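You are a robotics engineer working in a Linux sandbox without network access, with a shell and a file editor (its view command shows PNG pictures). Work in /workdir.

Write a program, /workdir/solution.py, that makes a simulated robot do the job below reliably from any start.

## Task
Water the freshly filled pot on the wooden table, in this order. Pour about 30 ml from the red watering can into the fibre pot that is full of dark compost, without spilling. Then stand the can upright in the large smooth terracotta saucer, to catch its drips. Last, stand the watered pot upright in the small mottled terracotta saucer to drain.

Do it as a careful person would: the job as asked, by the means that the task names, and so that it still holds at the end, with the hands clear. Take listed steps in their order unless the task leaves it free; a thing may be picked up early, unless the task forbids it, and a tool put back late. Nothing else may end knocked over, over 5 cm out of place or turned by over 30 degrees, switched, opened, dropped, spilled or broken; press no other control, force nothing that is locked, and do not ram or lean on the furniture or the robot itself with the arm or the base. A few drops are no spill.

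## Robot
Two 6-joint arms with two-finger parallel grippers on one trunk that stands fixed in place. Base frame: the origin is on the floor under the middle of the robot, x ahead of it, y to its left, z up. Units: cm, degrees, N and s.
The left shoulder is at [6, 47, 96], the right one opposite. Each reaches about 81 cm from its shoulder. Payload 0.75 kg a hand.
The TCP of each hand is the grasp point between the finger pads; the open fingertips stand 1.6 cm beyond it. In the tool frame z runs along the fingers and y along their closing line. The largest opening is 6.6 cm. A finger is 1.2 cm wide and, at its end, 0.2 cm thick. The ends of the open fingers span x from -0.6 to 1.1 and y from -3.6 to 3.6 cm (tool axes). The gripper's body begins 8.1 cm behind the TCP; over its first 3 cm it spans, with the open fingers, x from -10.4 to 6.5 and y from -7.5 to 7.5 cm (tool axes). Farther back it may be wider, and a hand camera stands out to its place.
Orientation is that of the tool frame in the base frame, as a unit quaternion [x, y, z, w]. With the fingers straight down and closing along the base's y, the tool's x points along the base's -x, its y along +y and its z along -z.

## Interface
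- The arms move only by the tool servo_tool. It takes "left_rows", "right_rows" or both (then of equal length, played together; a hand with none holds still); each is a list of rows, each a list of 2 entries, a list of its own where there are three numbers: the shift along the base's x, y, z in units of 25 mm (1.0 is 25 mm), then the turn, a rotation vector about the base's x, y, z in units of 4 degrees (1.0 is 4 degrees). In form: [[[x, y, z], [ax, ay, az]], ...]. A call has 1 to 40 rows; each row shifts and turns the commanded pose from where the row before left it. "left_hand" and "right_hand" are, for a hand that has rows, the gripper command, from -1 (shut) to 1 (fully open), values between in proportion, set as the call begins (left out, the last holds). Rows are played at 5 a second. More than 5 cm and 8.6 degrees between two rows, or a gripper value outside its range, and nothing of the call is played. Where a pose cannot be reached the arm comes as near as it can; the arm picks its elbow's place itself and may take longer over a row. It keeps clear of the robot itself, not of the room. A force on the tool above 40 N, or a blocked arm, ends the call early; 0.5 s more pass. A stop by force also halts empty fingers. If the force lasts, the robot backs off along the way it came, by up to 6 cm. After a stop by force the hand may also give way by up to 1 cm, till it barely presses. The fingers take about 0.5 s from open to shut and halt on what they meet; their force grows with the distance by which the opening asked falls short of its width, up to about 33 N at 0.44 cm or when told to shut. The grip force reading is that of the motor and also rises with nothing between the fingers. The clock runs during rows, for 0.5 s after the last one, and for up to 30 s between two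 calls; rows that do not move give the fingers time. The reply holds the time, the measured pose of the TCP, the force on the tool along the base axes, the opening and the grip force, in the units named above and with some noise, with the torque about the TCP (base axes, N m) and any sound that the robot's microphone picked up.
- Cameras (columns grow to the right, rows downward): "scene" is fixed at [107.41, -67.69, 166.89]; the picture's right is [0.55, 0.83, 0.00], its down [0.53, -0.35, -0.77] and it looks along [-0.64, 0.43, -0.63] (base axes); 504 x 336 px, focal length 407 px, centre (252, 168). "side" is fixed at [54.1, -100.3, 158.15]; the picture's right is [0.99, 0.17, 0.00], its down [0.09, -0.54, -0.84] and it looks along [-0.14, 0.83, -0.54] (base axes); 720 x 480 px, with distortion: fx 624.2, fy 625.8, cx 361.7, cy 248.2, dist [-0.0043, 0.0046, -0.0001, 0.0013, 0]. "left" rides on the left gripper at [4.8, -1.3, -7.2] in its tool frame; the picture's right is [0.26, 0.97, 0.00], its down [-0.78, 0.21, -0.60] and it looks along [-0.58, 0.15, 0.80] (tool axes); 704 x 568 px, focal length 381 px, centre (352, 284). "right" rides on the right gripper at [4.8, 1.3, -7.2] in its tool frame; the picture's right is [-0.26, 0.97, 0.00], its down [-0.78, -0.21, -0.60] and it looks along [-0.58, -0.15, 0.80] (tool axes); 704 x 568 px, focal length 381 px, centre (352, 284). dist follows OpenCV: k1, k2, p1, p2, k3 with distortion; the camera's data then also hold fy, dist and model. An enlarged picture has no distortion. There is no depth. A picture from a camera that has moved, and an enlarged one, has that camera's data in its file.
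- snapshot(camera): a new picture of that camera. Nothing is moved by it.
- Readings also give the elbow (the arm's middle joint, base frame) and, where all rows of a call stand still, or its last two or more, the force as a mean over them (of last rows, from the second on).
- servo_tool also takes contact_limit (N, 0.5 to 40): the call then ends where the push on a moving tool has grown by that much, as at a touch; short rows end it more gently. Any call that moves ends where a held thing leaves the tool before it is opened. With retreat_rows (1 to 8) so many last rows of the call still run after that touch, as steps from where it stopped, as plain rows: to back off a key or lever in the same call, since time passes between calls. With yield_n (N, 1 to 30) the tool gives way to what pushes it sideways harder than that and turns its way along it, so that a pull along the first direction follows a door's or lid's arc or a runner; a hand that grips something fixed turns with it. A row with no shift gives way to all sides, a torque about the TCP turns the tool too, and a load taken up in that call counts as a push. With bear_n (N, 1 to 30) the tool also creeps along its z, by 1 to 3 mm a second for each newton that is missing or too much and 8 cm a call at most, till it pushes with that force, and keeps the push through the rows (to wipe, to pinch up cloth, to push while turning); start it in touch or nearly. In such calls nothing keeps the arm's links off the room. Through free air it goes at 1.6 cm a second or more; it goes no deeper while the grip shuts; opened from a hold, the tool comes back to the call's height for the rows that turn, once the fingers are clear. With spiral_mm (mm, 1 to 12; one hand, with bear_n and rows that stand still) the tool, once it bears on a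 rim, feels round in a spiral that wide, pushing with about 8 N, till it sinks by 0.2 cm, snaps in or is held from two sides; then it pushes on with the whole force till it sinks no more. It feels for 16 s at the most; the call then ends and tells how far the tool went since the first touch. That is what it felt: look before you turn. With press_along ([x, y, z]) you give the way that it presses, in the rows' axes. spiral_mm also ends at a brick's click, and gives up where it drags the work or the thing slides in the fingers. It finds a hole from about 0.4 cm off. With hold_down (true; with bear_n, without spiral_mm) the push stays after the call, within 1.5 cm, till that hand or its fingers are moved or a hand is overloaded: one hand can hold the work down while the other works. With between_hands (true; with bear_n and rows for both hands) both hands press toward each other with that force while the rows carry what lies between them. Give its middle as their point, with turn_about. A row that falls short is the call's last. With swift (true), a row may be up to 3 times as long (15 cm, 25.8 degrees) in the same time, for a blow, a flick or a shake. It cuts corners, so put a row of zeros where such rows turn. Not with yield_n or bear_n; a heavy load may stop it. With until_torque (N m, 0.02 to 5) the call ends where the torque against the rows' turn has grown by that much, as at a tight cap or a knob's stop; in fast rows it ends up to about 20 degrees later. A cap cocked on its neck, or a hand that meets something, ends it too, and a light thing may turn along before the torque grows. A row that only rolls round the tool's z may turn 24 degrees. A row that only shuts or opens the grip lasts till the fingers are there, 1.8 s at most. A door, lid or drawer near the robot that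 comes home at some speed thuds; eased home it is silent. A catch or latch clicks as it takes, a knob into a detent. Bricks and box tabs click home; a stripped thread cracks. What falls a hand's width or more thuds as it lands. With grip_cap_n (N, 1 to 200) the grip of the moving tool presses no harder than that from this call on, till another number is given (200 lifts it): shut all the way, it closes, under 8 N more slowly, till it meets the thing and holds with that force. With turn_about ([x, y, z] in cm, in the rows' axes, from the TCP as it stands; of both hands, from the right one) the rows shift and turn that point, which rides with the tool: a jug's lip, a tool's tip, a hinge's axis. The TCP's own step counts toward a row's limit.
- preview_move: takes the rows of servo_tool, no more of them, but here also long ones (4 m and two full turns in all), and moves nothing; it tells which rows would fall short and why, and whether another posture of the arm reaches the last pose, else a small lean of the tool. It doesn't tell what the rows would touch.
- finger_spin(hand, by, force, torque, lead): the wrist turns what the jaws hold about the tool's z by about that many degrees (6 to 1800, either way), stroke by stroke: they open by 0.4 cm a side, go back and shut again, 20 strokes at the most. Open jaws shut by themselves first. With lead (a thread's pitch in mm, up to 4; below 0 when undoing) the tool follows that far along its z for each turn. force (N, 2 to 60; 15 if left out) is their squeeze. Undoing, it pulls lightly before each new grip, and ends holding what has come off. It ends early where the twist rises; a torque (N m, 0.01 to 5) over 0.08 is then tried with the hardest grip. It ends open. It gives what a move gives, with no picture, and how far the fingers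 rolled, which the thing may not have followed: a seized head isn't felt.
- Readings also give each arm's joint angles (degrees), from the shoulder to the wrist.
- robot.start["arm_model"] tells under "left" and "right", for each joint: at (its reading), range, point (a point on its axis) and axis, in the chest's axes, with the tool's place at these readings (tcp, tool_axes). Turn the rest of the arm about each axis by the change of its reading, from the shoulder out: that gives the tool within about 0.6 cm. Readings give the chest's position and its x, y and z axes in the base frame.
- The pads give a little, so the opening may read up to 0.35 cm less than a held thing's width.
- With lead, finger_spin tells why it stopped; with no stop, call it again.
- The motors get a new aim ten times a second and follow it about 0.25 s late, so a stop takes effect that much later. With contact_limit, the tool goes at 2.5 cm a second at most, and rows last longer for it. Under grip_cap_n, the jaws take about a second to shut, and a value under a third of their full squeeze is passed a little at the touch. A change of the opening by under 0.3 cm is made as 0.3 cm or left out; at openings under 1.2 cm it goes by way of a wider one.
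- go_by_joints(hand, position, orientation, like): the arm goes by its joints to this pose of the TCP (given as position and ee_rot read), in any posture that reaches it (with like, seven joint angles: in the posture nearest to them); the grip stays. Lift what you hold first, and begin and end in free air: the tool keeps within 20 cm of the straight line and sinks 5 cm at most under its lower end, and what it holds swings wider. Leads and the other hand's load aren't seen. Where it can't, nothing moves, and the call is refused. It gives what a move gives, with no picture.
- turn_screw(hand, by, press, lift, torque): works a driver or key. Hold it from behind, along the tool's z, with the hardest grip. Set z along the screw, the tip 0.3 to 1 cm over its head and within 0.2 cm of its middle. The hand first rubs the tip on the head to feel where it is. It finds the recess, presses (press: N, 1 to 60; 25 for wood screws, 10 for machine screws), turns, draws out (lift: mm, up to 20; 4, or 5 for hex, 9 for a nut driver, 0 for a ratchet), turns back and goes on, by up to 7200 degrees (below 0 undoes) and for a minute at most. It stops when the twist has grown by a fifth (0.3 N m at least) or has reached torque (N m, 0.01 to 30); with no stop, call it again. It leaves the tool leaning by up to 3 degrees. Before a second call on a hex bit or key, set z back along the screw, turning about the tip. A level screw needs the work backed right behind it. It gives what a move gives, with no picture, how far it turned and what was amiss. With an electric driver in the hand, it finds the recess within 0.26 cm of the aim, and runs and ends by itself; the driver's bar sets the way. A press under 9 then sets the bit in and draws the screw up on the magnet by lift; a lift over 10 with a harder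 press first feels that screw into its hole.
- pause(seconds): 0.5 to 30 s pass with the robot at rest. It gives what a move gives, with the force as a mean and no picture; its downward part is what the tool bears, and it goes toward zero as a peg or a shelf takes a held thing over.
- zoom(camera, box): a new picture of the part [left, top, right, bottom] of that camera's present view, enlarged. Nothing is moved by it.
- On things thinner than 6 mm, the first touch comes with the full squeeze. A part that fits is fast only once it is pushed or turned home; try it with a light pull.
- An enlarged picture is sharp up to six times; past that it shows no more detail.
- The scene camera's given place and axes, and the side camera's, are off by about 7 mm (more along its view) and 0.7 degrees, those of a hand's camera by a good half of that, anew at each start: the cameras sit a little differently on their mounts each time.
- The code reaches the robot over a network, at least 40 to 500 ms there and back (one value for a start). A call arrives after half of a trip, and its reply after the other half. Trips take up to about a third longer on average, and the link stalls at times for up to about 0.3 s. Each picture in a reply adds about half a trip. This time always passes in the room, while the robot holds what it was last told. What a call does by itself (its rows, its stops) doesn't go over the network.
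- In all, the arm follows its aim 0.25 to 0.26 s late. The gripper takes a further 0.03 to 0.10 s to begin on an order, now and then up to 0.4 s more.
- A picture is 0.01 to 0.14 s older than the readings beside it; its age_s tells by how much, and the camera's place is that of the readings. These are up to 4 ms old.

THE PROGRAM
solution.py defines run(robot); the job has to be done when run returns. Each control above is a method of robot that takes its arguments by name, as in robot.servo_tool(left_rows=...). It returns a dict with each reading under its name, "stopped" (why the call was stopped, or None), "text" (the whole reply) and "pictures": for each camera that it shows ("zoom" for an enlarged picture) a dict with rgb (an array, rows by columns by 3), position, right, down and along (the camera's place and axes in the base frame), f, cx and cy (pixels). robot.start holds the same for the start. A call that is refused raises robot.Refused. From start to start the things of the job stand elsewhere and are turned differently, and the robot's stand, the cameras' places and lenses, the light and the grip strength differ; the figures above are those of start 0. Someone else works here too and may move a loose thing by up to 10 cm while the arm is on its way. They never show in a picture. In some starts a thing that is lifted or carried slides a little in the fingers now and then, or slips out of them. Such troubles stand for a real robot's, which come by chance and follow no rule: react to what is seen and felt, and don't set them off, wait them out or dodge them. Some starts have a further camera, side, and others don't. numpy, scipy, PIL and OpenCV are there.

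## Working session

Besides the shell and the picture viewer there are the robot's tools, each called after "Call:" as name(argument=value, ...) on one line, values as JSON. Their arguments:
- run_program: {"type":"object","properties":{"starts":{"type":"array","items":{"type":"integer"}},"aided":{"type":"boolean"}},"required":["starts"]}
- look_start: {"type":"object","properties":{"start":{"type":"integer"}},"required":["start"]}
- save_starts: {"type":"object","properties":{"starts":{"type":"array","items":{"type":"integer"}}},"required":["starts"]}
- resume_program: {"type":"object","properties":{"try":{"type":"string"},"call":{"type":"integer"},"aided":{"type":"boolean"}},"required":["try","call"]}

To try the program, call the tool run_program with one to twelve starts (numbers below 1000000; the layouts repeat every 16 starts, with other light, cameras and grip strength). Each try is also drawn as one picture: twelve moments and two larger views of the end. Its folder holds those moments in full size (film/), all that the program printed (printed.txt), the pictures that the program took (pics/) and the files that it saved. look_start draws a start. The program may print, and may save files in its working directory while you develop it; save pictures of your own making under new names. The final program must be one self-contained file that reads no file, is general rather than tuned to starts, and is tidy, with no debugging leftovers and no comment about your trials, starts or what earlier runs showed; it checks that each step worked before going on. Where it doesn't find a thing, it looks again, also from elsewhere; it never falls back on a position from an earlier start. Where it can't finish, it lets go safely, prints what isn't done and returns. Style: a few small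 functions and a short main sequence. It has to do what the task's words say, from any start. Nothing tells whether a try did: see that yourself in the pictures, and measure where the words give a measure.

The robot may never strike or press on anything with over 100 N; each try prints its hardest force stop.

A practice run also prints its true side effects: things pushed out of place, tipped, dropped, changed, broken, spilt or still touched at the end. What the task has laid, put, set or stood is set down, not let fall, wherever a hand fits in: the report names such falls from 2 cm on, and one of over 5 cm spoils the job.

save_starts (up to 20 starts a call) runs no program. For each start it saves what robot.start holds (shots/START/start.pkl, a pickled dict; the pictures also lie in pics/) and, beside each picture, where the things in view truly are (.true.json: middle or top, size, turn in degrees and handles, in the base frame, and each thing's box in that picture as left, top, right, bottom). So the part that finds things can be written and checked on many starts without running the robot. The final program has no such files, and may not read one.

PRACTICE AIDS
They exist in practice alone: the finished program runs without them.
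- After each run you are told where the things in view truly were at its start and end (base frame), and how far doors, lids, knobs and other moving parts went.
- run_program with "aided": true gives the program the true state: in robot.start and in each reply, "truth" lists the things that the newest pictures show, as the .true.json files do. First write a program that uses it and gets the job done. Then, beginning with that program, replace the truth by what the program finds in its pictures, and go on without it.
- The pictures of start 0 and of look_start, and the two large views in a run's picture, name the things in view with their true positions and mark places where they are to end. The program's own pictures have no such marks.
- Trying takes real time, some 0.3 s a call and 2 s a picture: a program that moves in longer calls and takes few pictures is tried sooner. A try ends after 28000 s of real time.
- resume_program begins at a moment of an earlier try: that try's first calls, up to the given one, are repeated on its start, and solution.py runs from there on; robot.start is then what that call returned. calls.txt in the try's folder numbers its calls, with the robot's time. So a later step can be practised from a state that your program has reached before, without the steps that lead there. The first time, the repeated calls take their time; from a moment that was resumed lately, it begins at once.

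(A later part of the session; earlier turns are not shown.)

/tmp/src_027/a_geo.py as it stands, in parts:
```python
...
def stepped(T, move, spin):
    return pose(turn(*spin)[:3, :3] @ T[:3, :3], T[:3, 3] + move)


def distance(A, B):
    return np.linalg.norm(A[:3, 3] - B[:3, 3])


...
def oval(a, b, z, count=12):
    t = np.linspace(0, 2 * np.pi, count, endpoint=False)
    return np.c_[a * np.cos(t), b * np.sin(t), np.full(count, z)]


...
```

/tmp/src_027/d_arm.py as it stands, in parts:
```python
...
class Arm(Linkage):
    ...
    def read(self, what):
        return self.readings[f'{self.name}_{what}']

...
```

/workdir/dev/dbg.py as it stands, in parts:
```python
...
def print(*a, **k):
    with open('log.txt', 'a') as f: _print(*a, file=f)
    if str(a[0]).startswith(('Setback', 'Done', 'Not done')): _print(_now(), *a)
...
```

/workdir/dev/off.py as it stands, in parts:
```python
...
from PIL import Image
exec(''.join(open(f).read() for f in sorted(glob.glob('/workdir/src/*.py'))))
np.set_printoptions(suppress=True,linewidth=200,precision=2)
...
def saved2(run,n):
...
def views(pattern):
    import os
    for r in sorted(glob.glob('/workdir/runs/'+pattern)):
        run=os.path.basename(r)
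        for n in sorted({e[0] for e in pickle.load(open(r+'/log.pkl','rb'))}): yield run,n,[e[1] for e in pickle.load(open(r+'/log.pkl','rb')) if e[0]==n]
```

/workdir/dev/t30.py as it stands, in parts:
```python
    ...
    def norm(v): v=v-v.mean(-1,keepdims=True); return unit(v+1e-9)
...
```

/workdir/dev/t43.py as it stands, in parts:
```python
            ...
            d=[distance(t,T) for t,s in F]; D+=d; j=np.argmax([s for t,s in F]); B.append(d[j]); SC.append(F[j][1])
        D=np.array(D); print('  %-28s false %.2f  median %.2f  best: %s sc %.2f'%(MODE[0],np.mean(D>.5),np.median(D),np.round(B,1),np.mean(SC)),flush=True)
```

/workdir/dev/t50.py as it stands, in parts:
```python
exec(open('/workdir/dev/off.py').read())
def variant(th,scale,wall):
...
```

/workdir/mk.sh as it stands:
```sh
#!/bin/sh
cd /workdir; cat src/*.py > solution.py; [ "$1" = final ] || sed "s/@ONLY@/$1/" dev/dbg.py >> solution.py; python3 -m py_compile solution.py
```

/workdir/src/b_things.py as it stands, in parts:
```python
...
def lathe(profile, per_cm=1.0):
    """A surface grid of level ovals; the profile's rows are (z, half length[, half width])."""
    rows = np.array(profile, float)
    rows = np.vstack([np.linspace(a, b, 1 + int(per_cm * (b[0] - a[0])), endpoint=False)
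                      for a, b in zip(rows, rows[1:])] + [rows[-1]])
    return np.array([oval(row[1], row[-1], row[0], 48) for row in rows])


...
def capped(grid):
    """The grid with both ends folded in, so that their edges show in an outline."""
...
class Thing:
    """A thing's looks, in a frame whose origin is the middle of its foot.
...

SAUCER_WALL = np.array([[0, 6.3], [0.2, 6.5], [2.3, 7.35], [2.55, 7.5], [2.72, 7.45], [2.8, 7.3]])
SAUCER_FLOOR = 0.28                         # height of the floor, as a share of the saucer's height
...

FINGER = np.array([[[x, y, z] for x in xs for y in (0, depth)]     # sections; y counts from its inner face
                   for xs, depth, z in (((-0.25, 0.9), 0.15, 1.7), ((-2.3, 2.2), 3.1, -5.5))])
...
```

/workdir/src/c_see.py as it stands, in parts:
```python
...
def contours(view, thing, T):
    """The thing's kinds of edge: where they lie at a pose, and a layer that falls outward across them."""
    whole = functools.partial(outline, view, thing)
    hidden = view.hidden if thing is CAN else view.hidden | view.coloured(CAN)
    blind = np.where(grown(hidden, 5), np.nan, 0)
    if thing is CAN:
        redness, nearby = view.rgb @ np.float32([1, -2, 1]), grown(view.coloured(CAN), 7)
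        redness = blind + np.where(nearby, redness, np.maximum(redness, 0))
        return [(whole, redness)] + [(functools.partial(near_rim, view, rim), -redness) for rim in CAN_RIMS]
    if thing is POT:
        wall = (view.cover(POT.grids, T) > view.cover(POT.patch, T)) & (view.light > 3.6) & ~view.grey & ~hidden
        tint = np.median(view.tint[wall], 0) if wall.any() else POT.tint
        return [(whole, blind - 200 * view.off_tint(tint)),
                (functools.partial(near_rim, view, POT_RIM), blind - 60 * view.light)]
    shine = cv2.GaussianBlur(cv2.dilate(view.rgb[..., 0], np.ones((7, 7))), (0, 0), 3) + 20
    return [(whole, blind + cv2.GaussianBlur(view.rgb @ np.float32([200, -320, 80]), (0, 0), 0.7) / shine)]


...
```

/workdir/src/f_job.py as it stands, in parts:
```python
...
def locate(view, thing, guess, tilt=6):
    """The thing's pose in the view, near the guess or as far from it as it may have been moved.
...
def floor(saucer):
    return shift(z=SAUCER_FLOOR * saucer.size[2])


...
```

```bash
cd /workdir; rm -rf /tmp/src_033; cp -r src /tmp/src_033; cat > dev/t51.py <<'E'
# locate saucers from displaced guesses
import sys
src=open('/workdir/dev/off.py').read().replace('/workdir/src/',sys.argv[1]+'/'); exec(src)
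g=np.random.default_rng(1); res=collections.defaultdict(list)
for pat in sys.argv[2:]:
  for run,n,names in views(pat):
    if not any('saucer' in x for x in names): continue
    v,d=saved2(run,n)
    for th in (LARGE_SAUCER,SMALL_SAUCER):
        if th not in d or distance(*d[th])<.35: continue
        T=d[th][1]
        for r in (2,5,9):
            a=g.uniform(0,6.28); G=stepped(T,[r*np.cos(a),r*np.sin(a),g.normal()*.8],np.r_[g.normal(size=2)*1.2,0])
            try: e=distance(locate(v,th,G,1.5),T)
            except Setback: e=np.nan
            res[th.name,r].append(e)
            if not e<.8: print(run,n,th.name,r,'%.1f'%e)
for k,r in sorted(res.items()): r=np.array(r); print(k,len(r),'none',np.isnan(r).sum(),'wrong',(r>.8).sum(),'median %.2f'%np.nanmedian(r))
E
python3 - <<'E'
import re
s=open('src/b_things.py').read()
old=s[s.index("SAUCER_WALL = "):s.index("FINGER = ")]
new='''SAUCER_RIM = np.array([[2.45, 7.42], [2.55, 7.5], [2.72, 7.45], [2.8, 7.3]])
SAUCER_FLOOR = 0.305                        # height of the floor, as a share of the rim's
LARGE_SAUCER, SMALL_SAUCER = (
    Thing(name, [capped(lathe(SAUCER_RIM * scale))], (0.51, -0.39), np.c_[oval(6, 6, 1) * scale, [2] * 12],
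          patch=[lathe(np.array([[2.5, 7], [2.55, 5], [2.6, 2.5]]) * scale)])
    for name, scale in (('large saucer', 1.004), ('small saucer', 0.752)))

'''
open('src/b_things.py','w').write(s.replace(old,new))
s=open('src/c_see.py').read()
s=s.replace("""    return [(whole, blind + cv2.GaussianBlur(view.rgb @ np.float32([200, -320, 80]), (0, 0), 0.7) / shine)]""",
"""    clay = cv2.GaussianBlur(view.rgb @ np.float32([200, -320, 80]), (0, 0), 0.7) / shine
    return [(whole, blind + clay + 40 * np.log(view.rgb[..., 0] + 6))]""")
open('src/c_see.py','w').write(s)
s=open('src/f_job.py').read()
s=s.replace("SAUCER_FLOOR * saucer.size[2]","SAUCER_FLOOR * saucer.middle[2]")
open('src/f_job.py','w').write(s)
E
(python3 dev/t51.py /tmp/src_033 '033*' '028*' > /tmp/o1.txt &  python3 dev/t51.py /workdir/src '033*' '028*' > /tmp/o2.txt; wait); cat /tmp/o1.txt; echo; cat /tmp/o2.txt; python3 dev/t9.py | cut -d'|' -f1,4,5
```

```text
033_start165 62 large saucer 2 nan
033_start165 62 large saucer 5 nan
033_start165 62 large saucer 9 nan
033_start169 78 small saucer 9 nan
033_start171 63 large saucer 5 nan
028_start105 85 small saucer 9 3.1
028_start105 86 small saucer 9 2.6
028_start129 76 small saucer 9 nan
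('large saucer', 2) 27 none 1 wrong 0 median 0.02
('large saucer', 5) 27 none 2 wrong 0 median 0.02
('large saucer', 9) 27 none 1 wrong 0 median 0.03
('small saucer', 2) 41 none 0 wrong 0 median 0.01
('small saucer', 5) 41 none 0 wrong 0 median 0.01
('small saucer', 9) 41 none 2 wrong 2 median 0.02

033_start162 85 small saucer 9 nan
033_start171 63 large saucer 9 5.7
028_start153 77 small saucer 9 nan
('large saucer', 2) 27 none 0 wrong 0 median 0.12
('large saucer', 5) 27 none 0 wrong 0 median 0.13
('large saucer', 9) 27 none 0 wrong 1 median 0.12
('small saucer', 2) 41 none 0 wrong 0 median 0.06
('small saucer', 5) 41 none 0 wrong 0 median 0.06
('small saucer', 9) 41 none 2 wrong 0 median 0.06
0 scene | 1.1(1.00) 55.5(0.37) | 2.0(1.00) 55.8(0.27) 0.6s
0 side  | 0.9(1.00) 57.6(0.33) | 2.4(1.00) 53.9(0.27) 0.8s
1 scene | 2.1(1.00) | 53.4(0.26) 1.2(1.00) 0.6s
1 side  | 1.4(1.00) 49.3(0.23) | 1.8(1.00) 52.6(0.26) 0.9s
2 scene | 1.7(1.00) 40.5(0.33) | 1.3(1.00) 42.4(0.29) 0.6s
2 side  | 0.3(1.00) 44.5(0.18) | 0.3(1.00) 40.7(0.23) 0.9s
3 scene | 0.7(1.00) 49.0(0.36) | 1.6(1.00) 50.4(0.27) 0.6s
3 side  | 0.6(1.00) 50.3(0.16) | 0.4(1.00) 54.8(0.31) 0.9s
4 scene | 1.1(1.00) 46.4(0.38) | 1.5(1.00) 47.5(0.31) 0.6s
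4 side  | 0.5(1.00) 47.0(0.23) | 0.9(1.00) 46.8(0.25) 1.0s
5 scene | 1.3(1.00) 38.6(0.18) | 0.7(1.00) 40.0(0.31) 0.6s
5 side  | 0.7(1.00) 39.3(0.25) | 0.3(1.00) 39.8(0.21) 0.9s
6 scene | 1.1(1.00) 54.1(0.24) | 1.4(1.00) 56.0(0.28) 0.4s
6 side  | 0.3(1.00) 53.3(0.27) | 0.7(1.00) 51.9(0.24) 0.8s
7 scene | 1.2(1.00) 51.7(0.25) | 1.8(1.00) 52.8(0.24) 0.6s
7 side  | 0.9(1.00) 50.1(0.27) | 1.4(1.00) 49.2(0.27) 0.9s
8 scene | 0.7(1.00) 36.3(0.33) | 1.5(1.00) 42.0(0.30) 0.6s
8 side  | 0.7(0.93) 0.7(0.93) 37.6(0.31) | 0.7(1.00) 38.2(0.43) 38.2(0.43) 1.2s
9 scene | 2.3(1.00) 55.6(0.31) | 2.3(1.00) 53.3(0.27) 0.5s
9 side  | 1.4(1.00) 53.5(0.18) | 0.8(1.00) 59.0(0.29) 1.0s
10 scene | 0.4(1.00) 44.8(0.21) | 0.5(1.00) 47.4(0.28) 0.6s
10 side  | 0.9(1.00) 43.2(0.27) | 1.8(1.00) 47.3(0.21) 1.0s
11 scene | 1.1(1.00) 46.0(0.25) | 1.2(1.00) 52.6(0.38) 0.4s
11 side  | 1.9(1.00) 50.0(0.15) | 1.2(1.00) 53.5(0.25) 1.1s
12 scene | 0.4(1.00) 44.0(0.18) | 0.3(1.00) 47.1(0.36) 0.6s
12 side  | 0.5(1.00) 46.2(0.26) | 0.3(1.00) 47.2(0.34) 1.0s
13 scene | 0.2(1.00) 47.9(0.25) | 0.2(1.00) 46.3(0.36) 0.6s
13 side  | 1.0(1.00) 49.8(0.00) | 0.8(1.00) 47.9(0.27) 1.1s
14 scene | 1.5(1.00) 50.9(0.28) | 2.7(1.00) 51.5(0.26) 0.4s
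14 side  | 0.4(1.00) | 1.2(1.00) 53.4(0.24) 0.7s
15 scene | 0.7(1.00) 53.0(0.18) | 1.1(1.00) 54.5(0.29) 0.4s
15 side  | 0.3(1.00) 56.8(0.00) | 0.3(1.00) 56.0(0.29) 1.0s
16 scene | 1.3(1.00) 56.5(0.22) | 1.3(1.00) 56.6(0.32) 0.4s
16 side  | 2.0(1.00) 53.8(0.18) | 2.1(1.00) 57.5(0.26) 0.7s
17 scene | 0.5(1.00) 51.8(0.28) | 0.0(1.00) 53.4(0.29) 0.4s
17 side  | 1.9(1.00) 51.5(0.29) | 2.8(1.00) 50.0(0.21) 0.7s
18 scene | 2.1(1.00) 45.9(0.28) | 1.7(1.00) 42.5(0.29) 0.4s
18 side  | 1.4(1.00) 40.0(0.21) | 1.1(1.00) 41.7(0.24) 0.8s
19 scene | 1.0(1.00) 49.8(0.27) | 3.3(1.00) 51.2(0.29) 0.4s
19 side  | 1.3(1.00) 50.3(0.18) | 0.7(1.00) 55.9(0.31) 0.8s
```

```bash
cd /workdir; python3 - <<'E'
s=open('src/b_things.py').read()
s=s.replace("""[2.6, 2.5]]) * scale)])
    for name, scale in (('large saucer', 1.004), ('small saucer', 0.752)))""","""[2.6, 2.5]]) * scale)], sure=sure)
    for name, scale, sure in (('large saucer', 1.004, 0.72), ('small saucer', 0.752, 0.6)))""")
open('src/b_things.py','w').write(s)
E
cat > dev/scan.py <<'E'
import re,sys,glob,numpy as np
for r in sorted(sum((glob.glob('runs/'+p) for p in sys.argv[1:]),[])):
    try: L=open(r+'/log.txt').read().split('\n')
    except OSError: continue
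    first={}; out=[]
    for l in L:
        m=re.search(r'find (\w+ \w+) \[(.*?)\]',l)
        if m:
            p=np.array(m[2].split(),float); q=first.setdefault(m[1],p)
            if np.linalg.norm(p-q)>3.8: out.append(f'{m[1]} {np.linalg.norm(p-q):.1f}')
        m=re.search(r'see#(\d+) (\w+) .* off (\S+) d (\d+) (\w)$',l)
        if m and (m[5]=='T' and float(m[3])>1.4 or m[5]=='L' and float(m[3])>6): out.append(f'#{m[1]} {m[2]} {m[5]} {m[3]}')
        if 'Setback' in l: out.append(l)
    w=[float(m[1]) for l in L for m in [re.search(r'width (\S+)',l)] if m]
    if out: print(r[5:],out)
E
python3 dev/scan.py '02[0-8]*' '033*'; grep -c . runs/033_start160/printed.txt; cat runs/033_start160/calls.txt | head -20
```

```text
020_start0 ['Setback: the filled pot does not show where it should.', 'Setback: the filled pot does not show where it should.', 'Setback: the filled pot does not show where it should.', 'Setback: the filled pot does not show where it should.', 'Setback: the filled pot does not show where it should.']
020_start3 ['Setback: the filled pot does not show where it should.', 'Setback: the filled pot does not show where it should.', 'Setback: the filled pot does not show where it should.', 'Setback: the filled pot does not show where it should.']
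021_start6 ['Setback: the small saucer does not show where it should.', 'Setback: the small saucer does not show where it should.', 'Setback: the small saucer does not show where it should.', 'Setback: the small saucer does not show where it should.', 'Setback: the small saucer does not show where it should.']
024_start101 ['Setback: the large saucer does not show where it should.']
024_start104 ['Setback: the large saucer does not show where it should.', 'Setback: the large saucer was not found.', 'Setback: the large saucer was not found.']
024_start105 ['Setback: the watering can does not show where it should.', 'Setback: the watering can does not show where it should.', 'Setback: the watering can does not show where it should.', 'Setback: the watering can does not show where it should.', 'Setback: the watering can does not show where it should.']
024_start107 ['Setback: the watering can does not show where it should.', 'Setback: the watering can does not show where it should.', 'Setback: the watering can does not show where it should.', 'Setback: the watering can does not show where it should.', 'Setback: the watering can does not show where it should.']
024_start108 ['Setback: the small saucer does not show where it should.']
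024_start111 ['Setback: the small saucer does not show where it should.']
025_start105 ['Setback: the right arm stopped: stopped in row 3 (right hand): the force on the tool passed its limit at 40 N (the readings are from after the stop); the commanded pose is now the measured one.']
025_start112 ['Setback: the filled pot has moved.']
025_start116 ['Setback: the watering can does not stand well in the large saucer.', 'watering can 14.7']
025_start118 ['Setback: the filled pot does not stand well in the small saucer.', 'filled pot 19.2', 'Setback: the filled pot has moved.', 'filled pot 19.2', 'Setback: the filled pot has moved.', 'filled pot 19.4', 'Setback: the filled pot has moved.', 'filled pot 19.4', 'Setback: the filled pot has moved.', 'filled pot 19.3', 'Setback: the filled pot has moved.']
026_start9 ['Setback: the filled pot is not in the hand.', 'Setback: the filled pot does not show where it should.', 'Setback: the filled pot does not show where it should.', 'Setback: the filled pot does not show where it should.', 'Setback: the filled pot does not show where it should.', 'Setback: the filled pot does not show where it should.']
027_start112 ['#50 waterin T 1.6', 'Setback: the spout does not come to rest over the pot.']
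027_start121 ['#50 waterin T 1.7', '#64 waterin T 2.1', '#67 waterin T 2.1', '#69 waterin T 2.1', '#79 waterin T 2.0', '#81 waterin T 1.6', '#83 waterin T 1.9', '#84 waterin T 1.9', 'Setback: the spout does not come to rest over the pot.', 'Setback: the watering can does not show where it should.', 'Setback: the watering can does not show where it should.', 'Setback: the waterline does not show.', 'Setback: the right arm stopped: stopped in row 4 (right hand): the force on the tool passed its limit at 40 N (the readings are from after the stop); the commanded pose is now the measured one.', '#118 waterin T 1.5']
027_start122 ['#32 filled L 6.3']
027_start123 ['Setback: the watering can does not stand well in the large saucer.', 'watering can 16.4']
028_start105 ['#25 waterin T 2.3', 'Setback: the right arm stopped: stopped in row 3 (right hand): the force on the tool passed its limit at 40 N (the readings are from after the stop); the commanded pose is now the measured one.']
028_start121 ['#25 waterin T 2.3']
028_start128 ['#25 waterin T 1.8']
028_start137 ['#25 waterin T 1.6', '#26 waterin T 1.6']
028_start144 ['#25 waterin T 2.0', '#26 waterin T 1.5', 'Setback: the watering can has moved.']
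028_start153 ['#25 waterin T 1.6']
033_start165 ['Setback: the large saucer does not show where it should.']
033_start171 ['large saucer 4.3']
1
1 0.2 s snapshot
2 0.6 s snapshot
3 1.4 s zoom
4 1.5 s zoom
5 1.7 s snapshot
6 1.9 s snapshot
7 2.2 s zoom
8 2.4 s zoom
9 2.6 s snapshot
10 2.8 s snapshot
11 3.0 s zoom
12 3.1 s zoom
13 3.3 s snapshot
14 3.6 s snapshot
15 3.8 s zoom
16 3.9 s zoom
17 4.1 s snapshot
18 4.6 s snapshot
19 5.3 s zoom
20 5.4 s zoom
```

```bash
cd /workdir; ./mk.sh moved
```

```text
(no output)
```

Call:
run_program(starts=[172,173,174,175,176,177,178,179,181,184,185,187])

```text
start 172: the program ran to its end; ended at 278 s after 166 calls; force stops 0; side effects: none; picture: runs/034_start172/film.png
truly, at the start (base frame, cm): small watering can middle [57.0, -25.3, 93.3], turned 90.0 degrees; filled fibre pot middle [53.7, 5.4, 89.5], turned 136.0 degrees; plant saucer middle [42.8, -19.7, 86.4], turned 7.0 degrees; plant saucer middle [53.8, 24.2, 86.0], turned 85.0 degrees; plant mister trigger middle [42.3, -89.5, 103.0], turned to -0.0 degrees (shut 0.0, open 20.0); wooden plant label middle [42.9, 19.6, 85.7], turned 165.0 degrees; wooden plant label middle [43.0, 19.6, 85.5], turned 165.0 degrees; wooden plant label middle [42.9, 19.6, 85.3], turned 165.0 degrees; wooden plant label middle [42.9, 19.6, 85.1], turned 166.0 degrees; plant mister middle [45.0, -88.0, 96.2], turned 30.0 degrees; bamboo tray middle [56.6, 5.4, 86.1], turned 92.0 degrees; wooden pot tamper middle [42.0, 35.0, 88.3], turned 90.0 degrees
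truly, at the end (base frame, cm): small watering can middle [46.8, -21.6, 94.1], turned 159.0 degrees; filled fibre pot middle [53.7, 24.8, 88.5], turned 150.0 degrees; plant saucer middle [42.8, -19.7, 86.4], turned 7.0 degrees; plant saucer middle [53.8, 24.2, 86.0], turned 85.0 degrees; wooden pot tamper middle [42.0, 35.0, 88.3], turned 90.0 degrees; empty fibre pot middle [42.5, 45.0, 87.9], turned 150.0 degrees; kitchen roll middle [46.0, 61.0, 96.5], turned 90.0 degrees; wooden plant label middle [42.9, 19.6, 85.7], turned 165.0 degrees; wooden plant label middle [43.0, 19.6, 85.5], turned 165.0 degrees; wooden plant label middle [42.9, 19.6, 85.3], turned 165.0 degrees; wooden plant label middle [42.9, 19.6, 85.1], turned 166.0 degrees; lid middle [56.5, 52.5, 90.6], turned 90.0 degrees; jar of coriander seed middle [56.5, 52.5, 87.9], turned 90.0 degrees; steel seed scoop middle [60.5, 33.5, 85.4], turned -5.0 degrees; empty fibre pot middle [66.5, -40.0, 87.9], turned 130.0 degrees
truly, parts that move: plant mister trigger turns from 0 (shut) to 20 (open) degrees: -0 at the start, -0 to -0 on the way, -0 at the end
   0.0 fake move watering can 3.1 -3.7
  52.0 fake move filled pot 6.3 3.6
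 147.1 fake move large saucer 0.6 4.9
 197.0 fake move filled pot 1.3 5.7
 202.1 Setback: the filled pot has moved.
 242.7 fake move small saucer 2.7 1.9
 278.3 Done: 30 ml poured, and the can and the pot stand in their saucers.

start 173: the program ran to its end; ended at 334 s after 203 calls; force stops 0; side effects: none; picture: runs/034_start173/film.png
truly, at the start (base frame, cm): small watering can middle [62.0, -25.3, 93.3], turned 90.0 degrees; filled fibre pot middle [58.7, 5.4, 89.5], turned 136.0 degrees; plant saucer middle [48.8, -22.6, 86.4], turned -1.0 degrees; plant saucer middle [60.0, 23.0, 86.0], turned 90.0 degrees; wooden plant label middle [47.9, 19.6, 85.7], turned 165.0 degrees; wooden plant label middle [48.0, 19.6, 85.5], turned 165.0 degrees; wooden plant label middle [47.9, 19.6, 85.3], turned 165.0 degrees; wooden plant label middle [47.9, 19.6, 85.1], turned 166.0 degrees; plant mister middle [50.0, -88.0, 96.2], turned 30.0 degrees; wooden pot tamper middle [47.0, 35.0, 88.3], turned 90.0 degrees; bamboo tray middle [61.6, 5.4, 86.1], turned 92.0 degrees
truly, at the end (base frame, cm): small watering can middle [52.8, -24.2, 94.1], turned 163.0 degrees; filled fibre pot middle [59.5, 22.8, 88.5], turned 149.0 degrees; plant saucer middle [48.8, -22.6, 86.4], turned -1.0 degrees; plant saucer middle [60.0, 23.0, 86.0], turned 90.0 degrees; wooden pot tamper middle [47.0, 35.0, 88.3], turned 90.0 degrees; empty fibre pot middle [47.5, 45.0, 87.9], turned 150.0 degrees; kitchen roll middle [51.0, 61.0, 96.5], turned 90.0 degrees; wooden plant label middle [47.9, 19.6, 85.7], turned 165.0 degrees; wooden plant label middle [48.0, 19.6, 85.5], turned 165.0 degrees; wooden plant label middle [47.9, 19.6, 85.3], turned 165.0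 degrees; wooden plant label middle [47.9, 19.6, 85.1], turned 166.0 degrees; lid middle [61.5, 52.5, 90.6], turned 90.0 degrees; jar of coriander seed middle [61.5, 52.5, 87.9], turned 90.0 degrees; steel seed scoop middle [65.5, 33.5, 85.4], turned -5.0 degrees
   0.0 fake move watering can -8.0 0.1
  21.1 Setback: the watering can has moved.
  74.5 fake move filled pot -5.3 7.7
  85.7 Setback: the left camera has no view of the work.
 225.2 fake move large saucer 5.0 -5.7
 275.8 fake move filled pot 4.1 1.4
 301.3 fake move small saucer -6.5 4.7
 333.8 Done: 31 ml poured, and the can and the pot stand in their saucers.

start 174: the program ran to its end; ended at 271 s after 179 calls; force stops 0; side effects: none; picture: runs/034_start174/film.png
truly, at the start (base frame, cm): small watering can middle [62.0, -30.3, 93.3], turned 90.0 degrees; filled fibre pot middle [58.7, 0.4, 89.5], turned 136.0 degrees; plant saucer middle [46.1, -30.6, 86.4], turned -96.0 degrees; plant saucer middle [61.5, 19.9, 86.0], turned 97.0 degrees; wooden plant label middle [47.9, 14.6, 85.7], turned 165.0 degrees; wooden plant label middle [48.0, 14.6, 85.5], turned 165.0 degrees; wooden plant label middle [47.9, 14.6, 85.3], turned 165.0 degrees; wooden plant label middle [47.9, 14.6, 85.1], turned 166.0 degrees; wooden pot tamper middle [47.0, 30.0, 88.3], turned 90.0 degrees; plant mister middle [50.0, -93.0, 96.2], turned 30.0 degrees; empty fibre pot middle [47.5, 40.0, 87.9], turned 150.0 degrees
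truly, at the end (base frame, cm): small watering can middle [49.7, -33.2, 94.1], turned 146.0 degrees; filled fibre pot middle [61.5, 19.7, 88.5], turned 166.0 degrees; plant saucer middle [46.1, -30.6, 86.4], turned -96.0 degrees; plant saucer middle [61.5, 19.9, 86.0], turned 97.0 degrees; empty fibre pot middle [47.5, 40.0, 87.9], turned 150.0 degrees; kitchen roll middle [51.0, 56.0, 96.5], turned 90.0 degrees; wooden pot tamper middle [47.0, 30.0, 88.3], turned 90.0 degrees; lid middle [61.5, 47.5, 90.6], turned 90.0 degrees; wooden plant label middle [47.9, 14.6, 85.7], turned 165.0 degrees; wooden plant label middle [48.0, 14.6, 85.5], turned 165.0 degrees; wooden plant label middle [47.9, 14.6, 85.3], turned 165.0 degrees; wooden plant label middle [47.9, 14.6, 85.1], turned 166.0 degrees; jar of coriander seed middle [61.5, 47.5, 87.9], turned 90.0 degrees
   0.0 fake move watering can 2.4 2.7
  41.9 fake move filled pot 7.3 6.1
 149.2 fake move large saucer 9.9 -1.3
 202.8 fake move filled pot -3.5 -2.5
 226.7 fake move small saucer -3.4 8.0
 230.0 Setback: a pose is out of reach.
 271.4 Done: 28 ml poured, and the can and the pot stand in their saucers.

start 175: the program ran to its end; ended at 304 s after 189 calls; force stops 0; side effects: none; picture: runs/034_start175/film.png
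truly, at the start (base frame, cm): small watering can middle [63.2, -20.8, 93.3], turned -66.0 degrees; filled fibre pot middle [53.7, 5.4, 89.5], turned 136.0 degrees; plant saucer middle [40.4, -28.5, 86.4], turned -90.0 degrees; plant saucer middle [56.2, 24.2, 86.0], turned -172.0 degrees; wooden plant label middle [42.9, 19.6, 85.7], turned 165.0 degrees; wooden plant label middle [43.0, 19.6, 85.5], turned 165.0 degrees; wooden plant label middle [42.9, 19.6, 85.3], turned 165.0 degrees; wooden plant label middle [42.9, 19.6, 85.1], turned 166.0 degrees; plant mister middle [45.0, -88.0, 96.2], turned 30.0 degrees; wooden pot tamper middle [42.0, 35.0, 88.3], turned 90.0 degrees; bamboo tray middle [56.6, 5.4, 86.1], turned 92.0 degrees
truly, at the end (base frame, cm): small watering can middle [36.6, -26.6, 94.1], turned -28.0 degrees; filled fibre pot middle [55.8, 24.1, 88.5], turned 134.0 degrees; plant saucer middle [40.4, -28.5, 86.4], turned -90.0 degrees; plant saucer middle [56.2, 24.2, 86.0], turned -172.0 degrees; wooden pot tamper middle [42.0, 35.0, 88.3], turned 90.0 degrees; empty fibre pot middle [42.5, 45.0, 87.9], turned 150.0 degrees; kitchen roll middle [46.0, 61.0, 96.5], turned 90.0 degrees; wooden plant label middle [42.9, 19.6, 85.7], turned 165.0 degrees; lid middle [56.5, 52.5, 90.6], turned 90.0 degrees; jar of coriander seed middle [56.5, 52.5, 87.9], turned 90.0 degrees; steel seed scoop middle [60.5, 33.5, 85.4], turned -5.0 degrees; empty fibre pot middle [66.5, -40.0, 87.9], turned 130.0 degrees
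   0.0 fake move watering can 0.1 -3.2
  46.0 fake move filled pot 2.4 -9.3
  46.0 Setback: no way was found for the arm.
 184.9 fake move large saucer -2.9 7.5
 238.8 fake move filled pot 6.1 -0.9
 268.5 fake move small saucer 1.5 9.2
 304.3 Done: 30 ml poured, and the can and the pot stand in their saucers.

start 176: the program ran to its end; ended at 321 s after 225 calls; force stops 0; side effects: none; picture: runs/034_start176/film.png
truly, at the start (base frame, cm): small watering can middle [66.8, -15.3, 93.3], turned -114.0 degrees; filled fibre pot middle [58.7, 10.4, 89.5], turned 136.0 degrees; plant saucer middle [46.1, -28.2, 86.4], turned -178.0 degrees; plant saucer middle [58.6, 27.7, 86.0], turned -180.0 degrees; plant mister middle [50.0, -83.0, 96.2], turned 30.0 degrees; wooden plant label middle [47.9, 24.6, 85.7], turned 165.0 degrees; wooden plant label middle [48.0, 24.6, 85.5], turned 165.0 degrees; wooden plant label middle [47.9, 24.6, 85.3], turned 165.0 degrees; wooden plant label middle [47.9, 24.6, 85.1], turned 166.0 degrees; wooden pot tamper middle [47.0, 40.0, 88.3], turned 90.0 degrees; bamboo tray middle [61.6, 10.4, 86.1], turned 92.0 degrees
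truly, at the end (base frame, cm): small watering can middle [46.1, -24.1, 94.1], turned -87.0 degrees; filled fibre pot middle [58.7, 27.5, 88.5], turned 151.0 degrees; plant saucer middle [46.1, -28.2, 86.4], turned -178.0 degrees; plant saucer middle [58.6, 27.7, 86.0], turned -180.0 degrees; wooden pot tamper middle [47.0, 40.0, 88.3], turned 90.0 degrees; empty fibre pot middle [47.5, 50.0, 87.9], turned 150.0 degrees; wooden plant label middle [47.9, 24.6, 85.7], turned 165.0 degrees; kitchen roll middle [51.0, 66.0, 96.5], turned 90.0 degrees; lid middle [61.5, 57.5, 90.6], turned 90.0 degrees; steel seed scoop middle [65.5, 38.5, 85.4], turned -5.0 degrees
   0.0 fake move watering can 3.4 -6.9
  14.1 Setback: the watering can has moved.
  57.5 fake move filled pot 1.5 6.6
 155.9 fake move large saucer 9.3 1.2
 165.8 Setback: the watering can cannot be brought to its place.
 235.3 fake move filled pot 7.6 -0.4
 239.9 Setback: the filled pot has moved.
 275.9 fake move small saucer 4.0 5.8
 279.4 Setback: the small saucer does not show where it should.
 320.7 Done: 30 ml poured, and the can and the pot stand in their saucers.

start 177: the program ran to its end; ended at 383 s after 240 calls; force stops 0; side effects: none; picture: runs/034_start177/film.png
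truly, at the start (base frame, cm): small watering can middle [56.5, -13.9, 93.3], turned 107.0 degrees; filled fibre pot middle [48.7, 10.4, 89.5], turned 136.0 degrees; plant saucer middle [38.4, -19.8, 86.4], turned 90.0 degrees; plant saucer middle [51.5, 29.1, 86.0], turned -3.0 degrees; plant mister trigger middle [37.3, -84.5, 103.0], turned to -0.0 degrees (shut 0.0, open 20.0); plant mister middle [40.0, -83.0, 96.2], turned 30.0 degrees; wooden plant label middle [37.9, 24.6, 85.7], turned 165.0 degrees; wooden plant label middle [38.0, 24.6, 85.5], turned 165.0 degrees; wooden plant label middle [37.9, 24.6, 85.3], turned 165.0 degrees; wooden plant label middle [37.9, 24.6, 85.1], turned 166.0 degrees; bamboo tray middle [51.6, 10.4, 86.1], turned 92.0 degrees; wooden pot tamper middle [37.0, 40.0, 88.3], turned 90.0 degrees; bowl of vermiculite middle [57.0, -80.0, 87.5], turned 90.0 degrees
truly, at the end (base frame, cm): small watering can middle [42.5, -18.7, 94.1], turned -166.0 degrees; filled fibre pot middle [51.4, 28.8, 88.5], turned 136.0 degrees; plant saucer middle [38.4, -19.8, 86.4], turned 90.0 degrees; plant saucer middle [51.5, 29.1, 86.0], turned -3.0 degrees; wooden pot tamper middle [37.0, 40.0, 88.3], turned 90.0 degrees; empty fibre pot middle [37.5, 50.0, 87.9], turned 150.0 degrees; wooden plant label middle [37.9, 24.6, 85.7], turned 165.0 degrees; wooden plant label middle [38.0, 24.6, 85.5], turned 165.0 degrees; wooden plant label middle [37.9, 24.6, 85.3], turned 165.0 degrees; wooden plant label middle [37.9, 24.6, 85.1], turned 166.0 degrees; kitchen roll middle [41.0, 66.0, 96.5], turned 90.0 degrees; lid middle [51.5, 57.5, 90.6], turned 90.0 degrees; steel seed scoop middle [55.5, 38.5, 85.4], turned -5.0 degrees; empty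 fibre pot middle [61.5, -35.0, 87.9], turned 130.0 degrees; jar of coriander seed middle [51.5, 57.5, 87.9], turned 90.0 degrees; plant label marked coriander middle [61.0, 50.0, 85.1], turned 102.0 degrees
truly, parts that move: plant mister trigger turns from 0 (shut) to 20 (open) degrees: -0 at the start, -0 to -0 on the way, -0 at the end
   0.0 fake move watering can 5.7 -6.0
  21.4 Setback: the watering can has moved.
  76.4 fake move filled pot 0.3 -6.8
 173.1 fake move large saucer 1.3 8.4
 222.5 Setback: there is no clear way for the right arm.
 302.8 fake move filled pot -7.5 1.2
 311.8 Setback: the filled pot has moved.
 351.6 fake move small saucer 3.6 0.7
 383.0 Done: 31 ml poured, and the can and the pot stand in their saucers.

start 178: the program ran to its end; ended at 291 s after 178 calls; force stops 0; side effects: none; picture: runs/034_start178/film.png
truly, at the start (base frame, cm): small watering can middle [66.9, -24.9, 93.3], turned -85.0 degrees; filled fibre pot middle [53.7, 0.4, 89.5], turned 136.0 degrees; plant saucer middle [42.4, -20.1, 86.4], turned 164.0 degrees; plant saucer middle [57.3, 19.3, 86.0], turned -164.0 degrees; wooden plant label middle [42.9, 14.6, 85.7], turned 165.0 degrees; wooden plant label middle [43.0, 14.6, 85.5], turned 165.0 degrees; plant mister trigger middle [42.3, -94.5, 103.0], turned to -0.0 degrees (shut 0.0, open 20.0); wooden plant label middle [42.9, 14.6, 85.3], turned 165.0 degrees; wooden plant label middle [42.9, 14.6, 85.1], turned 166.0 degrees; wooden pot tamper middle [42.0, 30.0, 88.3], turned 90.0 degrees; plant mister middle [45.0, -93.0, 96.2], turned 30.0 degrees; bamboo tray middle [56.6, 0.4, 86.1], turned 92.0 degrees; empty fibre pot middle [42.5, 40.0, 87.9], turned 150.0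 degrees
truly, at the end (base frame, cm): small watering can middle [38.4, -19.3, 94.1], turned -14.0 degrees; filled fibre pot middle [56.7, 19.8, 88.5], turned 109.0 degrees; plant saucer middle [42.4, -20.1, 86.4], turned 164.0 degrees; plant saucer middle [57.3, 19.3, 86.0], turned -164.0 degrees; kitchen roll middle [46.0, 56.0, 96.5], turned 90.0 degrees; empty fibre pot middle [42.5, 40.0, 87.9], turned 150.0 degrees; wooden pot tamper middle [42.0, 30.0, 88.3], turned 90.0 degrees; lid middle [56.5, 47.5, 90.6], turned 90.0 degrees; jar of coriander seed middle [56.5, 47.5, 87.9], turned 90.0 degrees; wooden plant label middle [42.9, 14.6, 85.7], turned 165.0 degrees; wooden plant label middle [43.0, 14.6, 85.5], turned 165.0 degrees; wooden plant label middle [42.9, 14.6, 85.3], turned 165.0 degrees; wooden plant label middle [42.9, 14.6, 85.1], turned 166.0 degrees; steel seed scoop middle [60.5, 28.5, 85.4], turned -5.0 degrees
truly, parts that move: plant mister trigger turns from 0 (shut) to 20 (open) degrees: -0 at the start, -0 to -0 on the way, -0 at the end
   0.0 fake move watering can 7.1 -5.3
  22.5 Setback: the watering can has moved.
  76.3 fake move filled pot -3.7 1.9
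 180.3 fake move large saucer 4.9 -1.4
 231.8 fake move filled pot -3.7 1.9
 257.4 fake move small saucer 2.3 3.0
 290.5 Done: 30 ml poured, and the can and the pot stand in their saucers.

start 179: the program ran to its end; ended at 301 s after 202 calls; force stops 0; side effects: none; picture: runs/034_start179/film.png
truly, at the start (base frame, cm): small watering can middle [62.0, -25.3, 93.3], turned 90.0 degrees; filled fibre pot middle [58.7, 5.4, 89.5], turned 136.0 degrees; plant saucer middle [46.9, -25.2, 86.4], turned 77.0 degrees; plant saucer middle [61.5, 24.6, 86.0], turned 8.0 degrees; wooden plant label middle [47.9, 19.6, 85.7], turned 165.0 degrees; wooden plant label middle [48.0, 19.6, 85.5], turned 165.0 degrees; wooden plant label middle [47.9, 19.6, 85.3], turned 165.0 degrees; wooden plant label middle [47.9, 19.6, 85.1], turned 166.0 degrees; plant mister middle [50.0, -88.0, 96.2], turned 30.0 degrees; wooden pot tamper middle [47.0, 35.0, 88.3], turned 90.0 degrees; bamboo tray middle [61.6, 5.4, 86.1], turned 92.0 degrees
truly, at the end (base frame, cm): small watering can middle [51.1, -26.1, 94.1], turned 167.0 degrees; filled fibre pot middle [61.5, 24.7, 88.5], turned 136.0 degrees; plant saucer middle [46.9, -25.2, 86.4], turned 77.0 degrees; plant saucer middle [61.5, 24.6, 86.0], turned 8.0 degrees; wooden pot tamper middle [47.0, 35.0, 88.3], turned 90.0 degrees; empty fibre pot middle [47.5, 45.0, 87.9], turned 150.0 degrees; kitchen roll middle [51.0, 61.0, 96.5], turned 90.0 degrees; wooden plant label middle [47.9, 19.6, 85.7], turned 165.0 degrees; wooden plant label middle [48.0, 19.6, 85.5], turned 165.0 degrees; wooden plant label middle [47.9, 19.6, 85.3], turned 165.0 degrees; wooden plant label middle [47.9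, 19.6, 85.1], turned 166.0 degrees; lid middle [61.5, 52.5, 90.6], turned 90.0 degrees; jar of coriander seed middle [61.5, 52.5, 87.9], turned 90.0 degrees; steel seed scoop middle [65.5, 33.5, 85.4], turned -5.0 degrees
   0.0 fake move watering can -5.4 -2.2
  17.0 Setback: the watering can has moved.
  64.9 fake move filled pot 4.1 -4.8
 171.8 fake move large saucer -8.0 4.7
 184.6 Setback: the watering can cannot be brought to its place.
 247.3 fake move filled pot -1.4 -8.2
 270.2 fake move small saucer 5.8 -1.3
 300.6 Done: 33 ml poured, and the can and the pot stand in their saucers.

start 181: the program ran to its end; ended at 323 s after 184 calls; force stops 0; side effects: none; picture: runs/034_start181/film.png
truly, at the start (base frame, cm): small watering can middle [60.1, -20.5, 93.3], turned 103.0 degrees; filled fibre pot middle [53.7, 5.4, 89.5], turned 136.0 degrees; plant saucer middle [42.6, -13.9, 86.4], turned 175.0 degrees; plant saucer middle [55.0, 23.0, 86.0], turned 90.0 degrees; wooden plant label middle [42.9, 19.6, 85.7], turned 165.0 degrees; wooden plant label middle [43.0, 19.6, 85.5], turned 165.0 degrees; plant mister trigger middle [42.3, -89.5, 103.0], turned to -0.0 degrees (shut 0.0, open 20.0); wooden plant label middle [42.9, 19.6, 85.3], turned 165.0 degrees; wooden plant label middle [42.9, 19.6, 85.1], turned 166.0 degrees; wooden pot tamper middle [42.0, 35.0, 88.3], turned 90.0 degrees; plant mister middle [45.0, -88.0, 96.2], turned 30.0 degrees; bamboo tray middle [56.6, 5.4, 86.1], turned 92.0 degrees; empty fibre pot middle [42.5, 45.0, 87.9], turned 150.0 degrees; steel seed scoop middle [60.5, 33.5, 85.4], turned -5.0 degrees
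truly, at the end (base frame, cm): small watering can middle [47.1, -14.7, 94.1], turned 174.0 degrees; filled fibre pot middle [55.0, 23.3, 88.5], turned 136.0 degrees; plant saucer middle [42.6, -13.9, 86.4], turned 175.0 degrees; plant saucer middle [55.0, 23.0, 86.0], turned 90.0 degrees; wooden pot tamper middle [42.0, 35.0, 88.3], turned 90.0 degrees; empty fibre pot middle [42.5, 45.0, 87.9], turned 150.0 degrees; kitchen roll middle [46.0, 61.0, 96.5], turned 90.0 degrees; wooden plant label middle [42.9, 19.6, 85.7], turned 165.0 degrees; wooden plant label middle [43.0, 19.6, 85.5], turned 165.0 degrees; wooden plant label middle [42.9, 19.6, 85.3], turned 165.0 degrees; wooden plant label middle [42.9, 19.6, 85.1], turned 166.0 degrees; lid middle [56.5, 52.5, 90.6], turned 90.0 degrees; jar of coriander seed middle [56.5, 52.5, 87.9], turned 90.0 degrees; steel seed scoop middle [60.5, 33.5, 85.4], turned -5.0 degrees; empty fibre pot middle [66.5, -40.0, 87.9], turned 130.0 degrees
truly, parts that move: plant mister trigger turns from 0 (shut) to 20 (open) degrees: -0 at the start, -0 to -0 on the way, -0 at the end
   0.0 fake move watering can -3.1 6.7
  24.1 Setback: the watering can has moved.
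  97.0 fake move filled pot 6.3 -2.4
 204.2 fake move large saucer -3.2 4.4
 256.2 fake move filled pot -7.5 3.2
 256.2 Setback: no way was found for the arm.
 286.7 fake move small saucer 3.6 5.7
 323.3 Done: 29 ml poured, and the can and the pot stand in their saucers.

start 184: the program ran to its end; ended at 270 s after 169 calls; force stops 0; side effects: none; picture: runs/034_start184/film.png
truly, at the start (base frame, cm): small watering can middle [52.0, -20.3, 93.3], turned 90.0 degrees; filled fibre pot middle [48.7, 10.4, 89.5], turned 136.0 degrees; plant saucer middle [38.8, -8.9, 86.4], turned 0.0 degrees; plant saucer middle [53.7, 28.2, 86.0], turned -6.0 degrees; plant mister trigger middle [37.3, -84.5, 103.0], turned to -0.0 degrees (shut 0.0, open 20.0); wooden plant label middle [37.9, 24.6, 85.7], turned 165.0 degrees; wooden plant label middle [38.0, 24.6, 85.5], turned 165.0 degrees; wooden plant label middle [37.9, 24.6, 85.3], turned 165.0 degrees; wooden plant label middle [37.9, 24.6, 85.1], turned 166.0 degrees; plant mister middle [40.0, -83.0, 96.2], turned 30.0 degrees; wooden pot tamper middle [37.0, 40.0, 88.3], turned 90.0 degrees; bamboo tray middle [51.6, 10.4, 86.1], turned 92.0 degrees; empty fibre pot middle [37.5, 50.0, 87.9], turned 150.0 degrees; bowl of vermiculite middle [57.0, -80.0, 87.5], turned 90.0 degrees; steel seed scoop middle [55.5, 38.5, 85.4], turned -5.0 degrees
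truly, at the end (base frame, cm): small watering can middle [43.3, -8.9, 94.1], turned -178.0 degrees; filled fibre pot middle [53.9, 28.0, 88.5], turned 150.0 degrees; plant saucer middle [38.8, -8.9, 86.4], turned 0.0 degrees; plant saucer middle [53.7, 28.2, 86.0], turned -6.0 degrees; wooden pot tamper middle [37.0, 40.0, 88.3], turned 90.0 degrees; empty fibre pot middle [37.5, 50.0, 87.9], turned 150.0 degrees; wooden plant label middle [37.9, 24.6, 85.7], turned 165.0 degrees; wooden plant label middle [38.0, 24.6, 85.5], turned 165.0 degrees; wooden plant label middle [37.9, 24.6, 85.3], turned 165.0 degrees; wooden plant label middle [37.9, 24.6, 85.1], turned 166.0 degrees; kitchen roll middle [41.0, 66.0, 96.5], turned 90.0 degrees; lid middle [51.5, 57.5, 90.6], turned 90.0 degrees; steel seed scoop middle [55.5, 38.5, 85.4], turned -5.0 degrees; empty fibre pot middle [61.5, -35.0, 87.9], turned 130.0 degrees; jar of coriander seed middle [51.5, 57.5, 87.9], turned 90.0 degrees; plant label marked coriander middle [61.0, 50.0, 85.1], turned 102.0 degrees
truly, parts that move: plant mister trigger turns from 0 (shut) to 20 (open) degrees: -0 at the start, -0 to -0 on the way, -0 at the end
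   0.0 fake move watering can -7.0 1.0
  40.0 fake move filled pot 1.9 7.9
 146.3 fake move large saucer -3.3 -6.5
 156.3 Setback: the large saucer does not show where it should.
 215.9 fake move filled pot -3.1 -0.0
 239.6 fake move small saucer -2.6 -1.8
 269.8 Done: 32 ml poured, and the can and the pot stand in their saucers.

start 185: the program ran to its end; ended at 331 s after 215 calls; force stops 0; side effects: none; picture: runs/034_start185/film.png
truly, at the start (base frame, cm): small watering can middle [55.8, -18.8, 93.3], turned -14.0 degrees; filled fibre pot middle [53.7, 0.4, 89.5], turned 136.0 degrees; plant saucer middle [42.4, -35.7, 86.4], turned -100.0 degrees; plant saucer middle [55.0, 18.0, 86.0], turned 90.0 degrees; wooden plant label middle [42.9, 14.6, 85.7], turned 165.0 degrees; wooden plant label middle [43.0, 14.6, 85.5], turned 165.0 degrees; wooden plant label middle [42.9, 14.6, 85.3], turned 165.0 degrees; wooden plant label middle [42.9, 14.6, 85.1], turned 166.0 degrees; plant mister trigger middle [42.3, -94.5, 103.0], turned to -0.0 degrees (shut 0.0, open 20.0); wooden pot tamper middle [42.0, 30.0, 88.3], turned 90.0 degrees; plant mister middle [45.0, -93.0, 96.2], turned 30.0 degrees; bamboo tray middle [56.6, 0.4, 86.1], turned 92.0 degrees; empty fibre pot middle [42.5, 40.0, 87.9], turned 150.0 degrees
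truly, at the end (base frame, cm): small watering can middle [39.0, -33.1, 94.1], turned -37.0 degrees; filled fibre pot middle [55.1, 17.8, 88.5], turned 135.0 degrees; plant saucer middle [42.4, -35.7, 86.4], turned -100.0 degrees; plant saucer middle [55.0, 18.0, 86.0], turned 90.0 degrees; kitchen roll middle [46.0, 56.0, 96.5], turned 90.0 degrees; empty fibre pot middle [42.5, 40.0, 87.9], turned 150.0 degrees; wooden pot tamper middle [42.0, 30.0, 88.3], turned 90.0 degrees; lid middle [56.5, 47.5, 90.6], turned 90.0 degrees; jar of coriander seed middle [56.5, 47.5, 87.9], turned 90.0 degrees; wooden plant label middle [42.9, 14.6, 85.7], turned 165.0 degrees; wooden plant label middle [43.0, 14.6, 85.5], turned 165.0 degrees; wooden plant label middle [42.9, 14.6, 85.3], turned 165.0 degrees; wooden plant label middle [42.9, 14.6, 85.1], turned 166.0 degrees; steel seed scoop middle [60.5, 28.5, 85.4], turned -5.0 degrees
truly, parts that move: plant mister trigger turns from 0 (shut) to 20 (open) degrees: -0 at the start, -0 to -0 on the way, -0 at the end
   0.0 fake move watering can 2.0 -3.3
  46.3 fake move filled pot -7.1 -4.9
  46.3 Setback: no way was found for the arm.
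 187.2 fake move large saucer 1.2 -3.0
 238.1 fake move filled pot 9.1 -1.2
 243.8 Setback: the filled pot has moved.
 291.8 fake move small saucer 6.5 7.5
 331.3 Done: 34 ml poured, and the can and the pot stand in their saucers.

start 187: the program ran to its end; ended at 297 s after 167 calls; force stops 0; side effects: none; picture: runs/034_start187/film.png
truly, at the start (base frame, cm): small watering can middle [54.4, -14.8, 93.3], turned -103.0 degrees; filled fibre pot middle [48.7, 10.5, 89.5], turned 136.0 degrees; plant saucer middle [37.2, -19.2, 86.4], turned -85.0 degrees; plant saucer middle [52.5, 28.2, 86.0], turned -101.0 degrees; plant mister trigger middle [37.4, -84.5, 103.0], turned to -0.0 degrees (shut 0.0, open 20.0); plant mister middle [40.0, -83.0, 96.2], turned 30.0 degrees; wooden plant label middle [37.9, 24.6, 85.7], turned 165.0 degrees; wooden plant label middle [38.0, 24.6, 85.5], turned 165.0 degrees; wooden plant label middle [37.9, 24.6, 85.3], turned 165.0 degrees; wooden plant label middle [37.9, 24.6, 85.1], turned 166.0 degrees; bamboo tray middle [51.6, 10.5, 86.1], turned 92.0 degrees; wooden pot tamper middle [37.0, 40.0, 88.3], turned 90.0 degrees; bowl of vermiculite middle [57.0, -80.0, 87.5], turned 90.0 degrees
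truly, at the end (base frame, cm): small watering can middle [35.9, -14.9, 94.1], turned -73.0 degrees; filled fibre pot middle [51.5, 28.7, 88.5], turned 149.0 degrees; plant saucer middle [37.2, -19.2, 86.4], turned -85.0 degrees; plant saucer middle [52.5, 28.2, 86.0], turned -101.0 degrees; wooden pot tamper middle [37.0, 40.0, 88.3], turned 90.0 degrees; empty fibre pot middle [37.5, 50.0, 87.9], turned 150.0 degrees; wooden plant label middle [37.9, 24.6, 85.7], turned 165.0 degrees; wooden plant label middle [38.0, 24.6, 85.5], turned 165.0 degrees; wooden plant label middle [37.9, 24.6, 85.3], turned 165.0 degrees; wooden plant label middle [37.9, 24.6, 85.1], turned 166.0 degrees; kitchen roll middle [41.0, 66.0, 96.5], turned 90.0 degrees; lid middle [51.5, 57.5, 90.6], turned 90.0 degrees; steel seed scoop middle [55.5, 38.5, 85.4], turned -5.0 degrees; empty fibre pot middle [61.5, -35.0, 87.9], turned 130.0 degrees; jar of coriander seed middle [51.5, 57.5, 87.9], turned 90.0 degrees; plant label marked coriander middle [61.0, 50.0, 85.1], turned 102.0 degrees
truly, parts that move: plant mister trigger turns from 0 (shut) to 20 (open) degrees: -0 at the start, -0 to -0 on the way, -0 at the end
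   0.0 fake move watering can 3.0 -7.3
  22.4 Setback: the watering can has moved.
  73.9 fake move filled pot 5.4 0.3
 179.8 fake move large saucer -7.7 -1.4
 229.2 fake move filled pot -0.5 -3.9
 260.6 fake move small saucer 2.6 5.3
 296.8 Done: 28 ml poured, and the can and the pot stand in their saucers.
```

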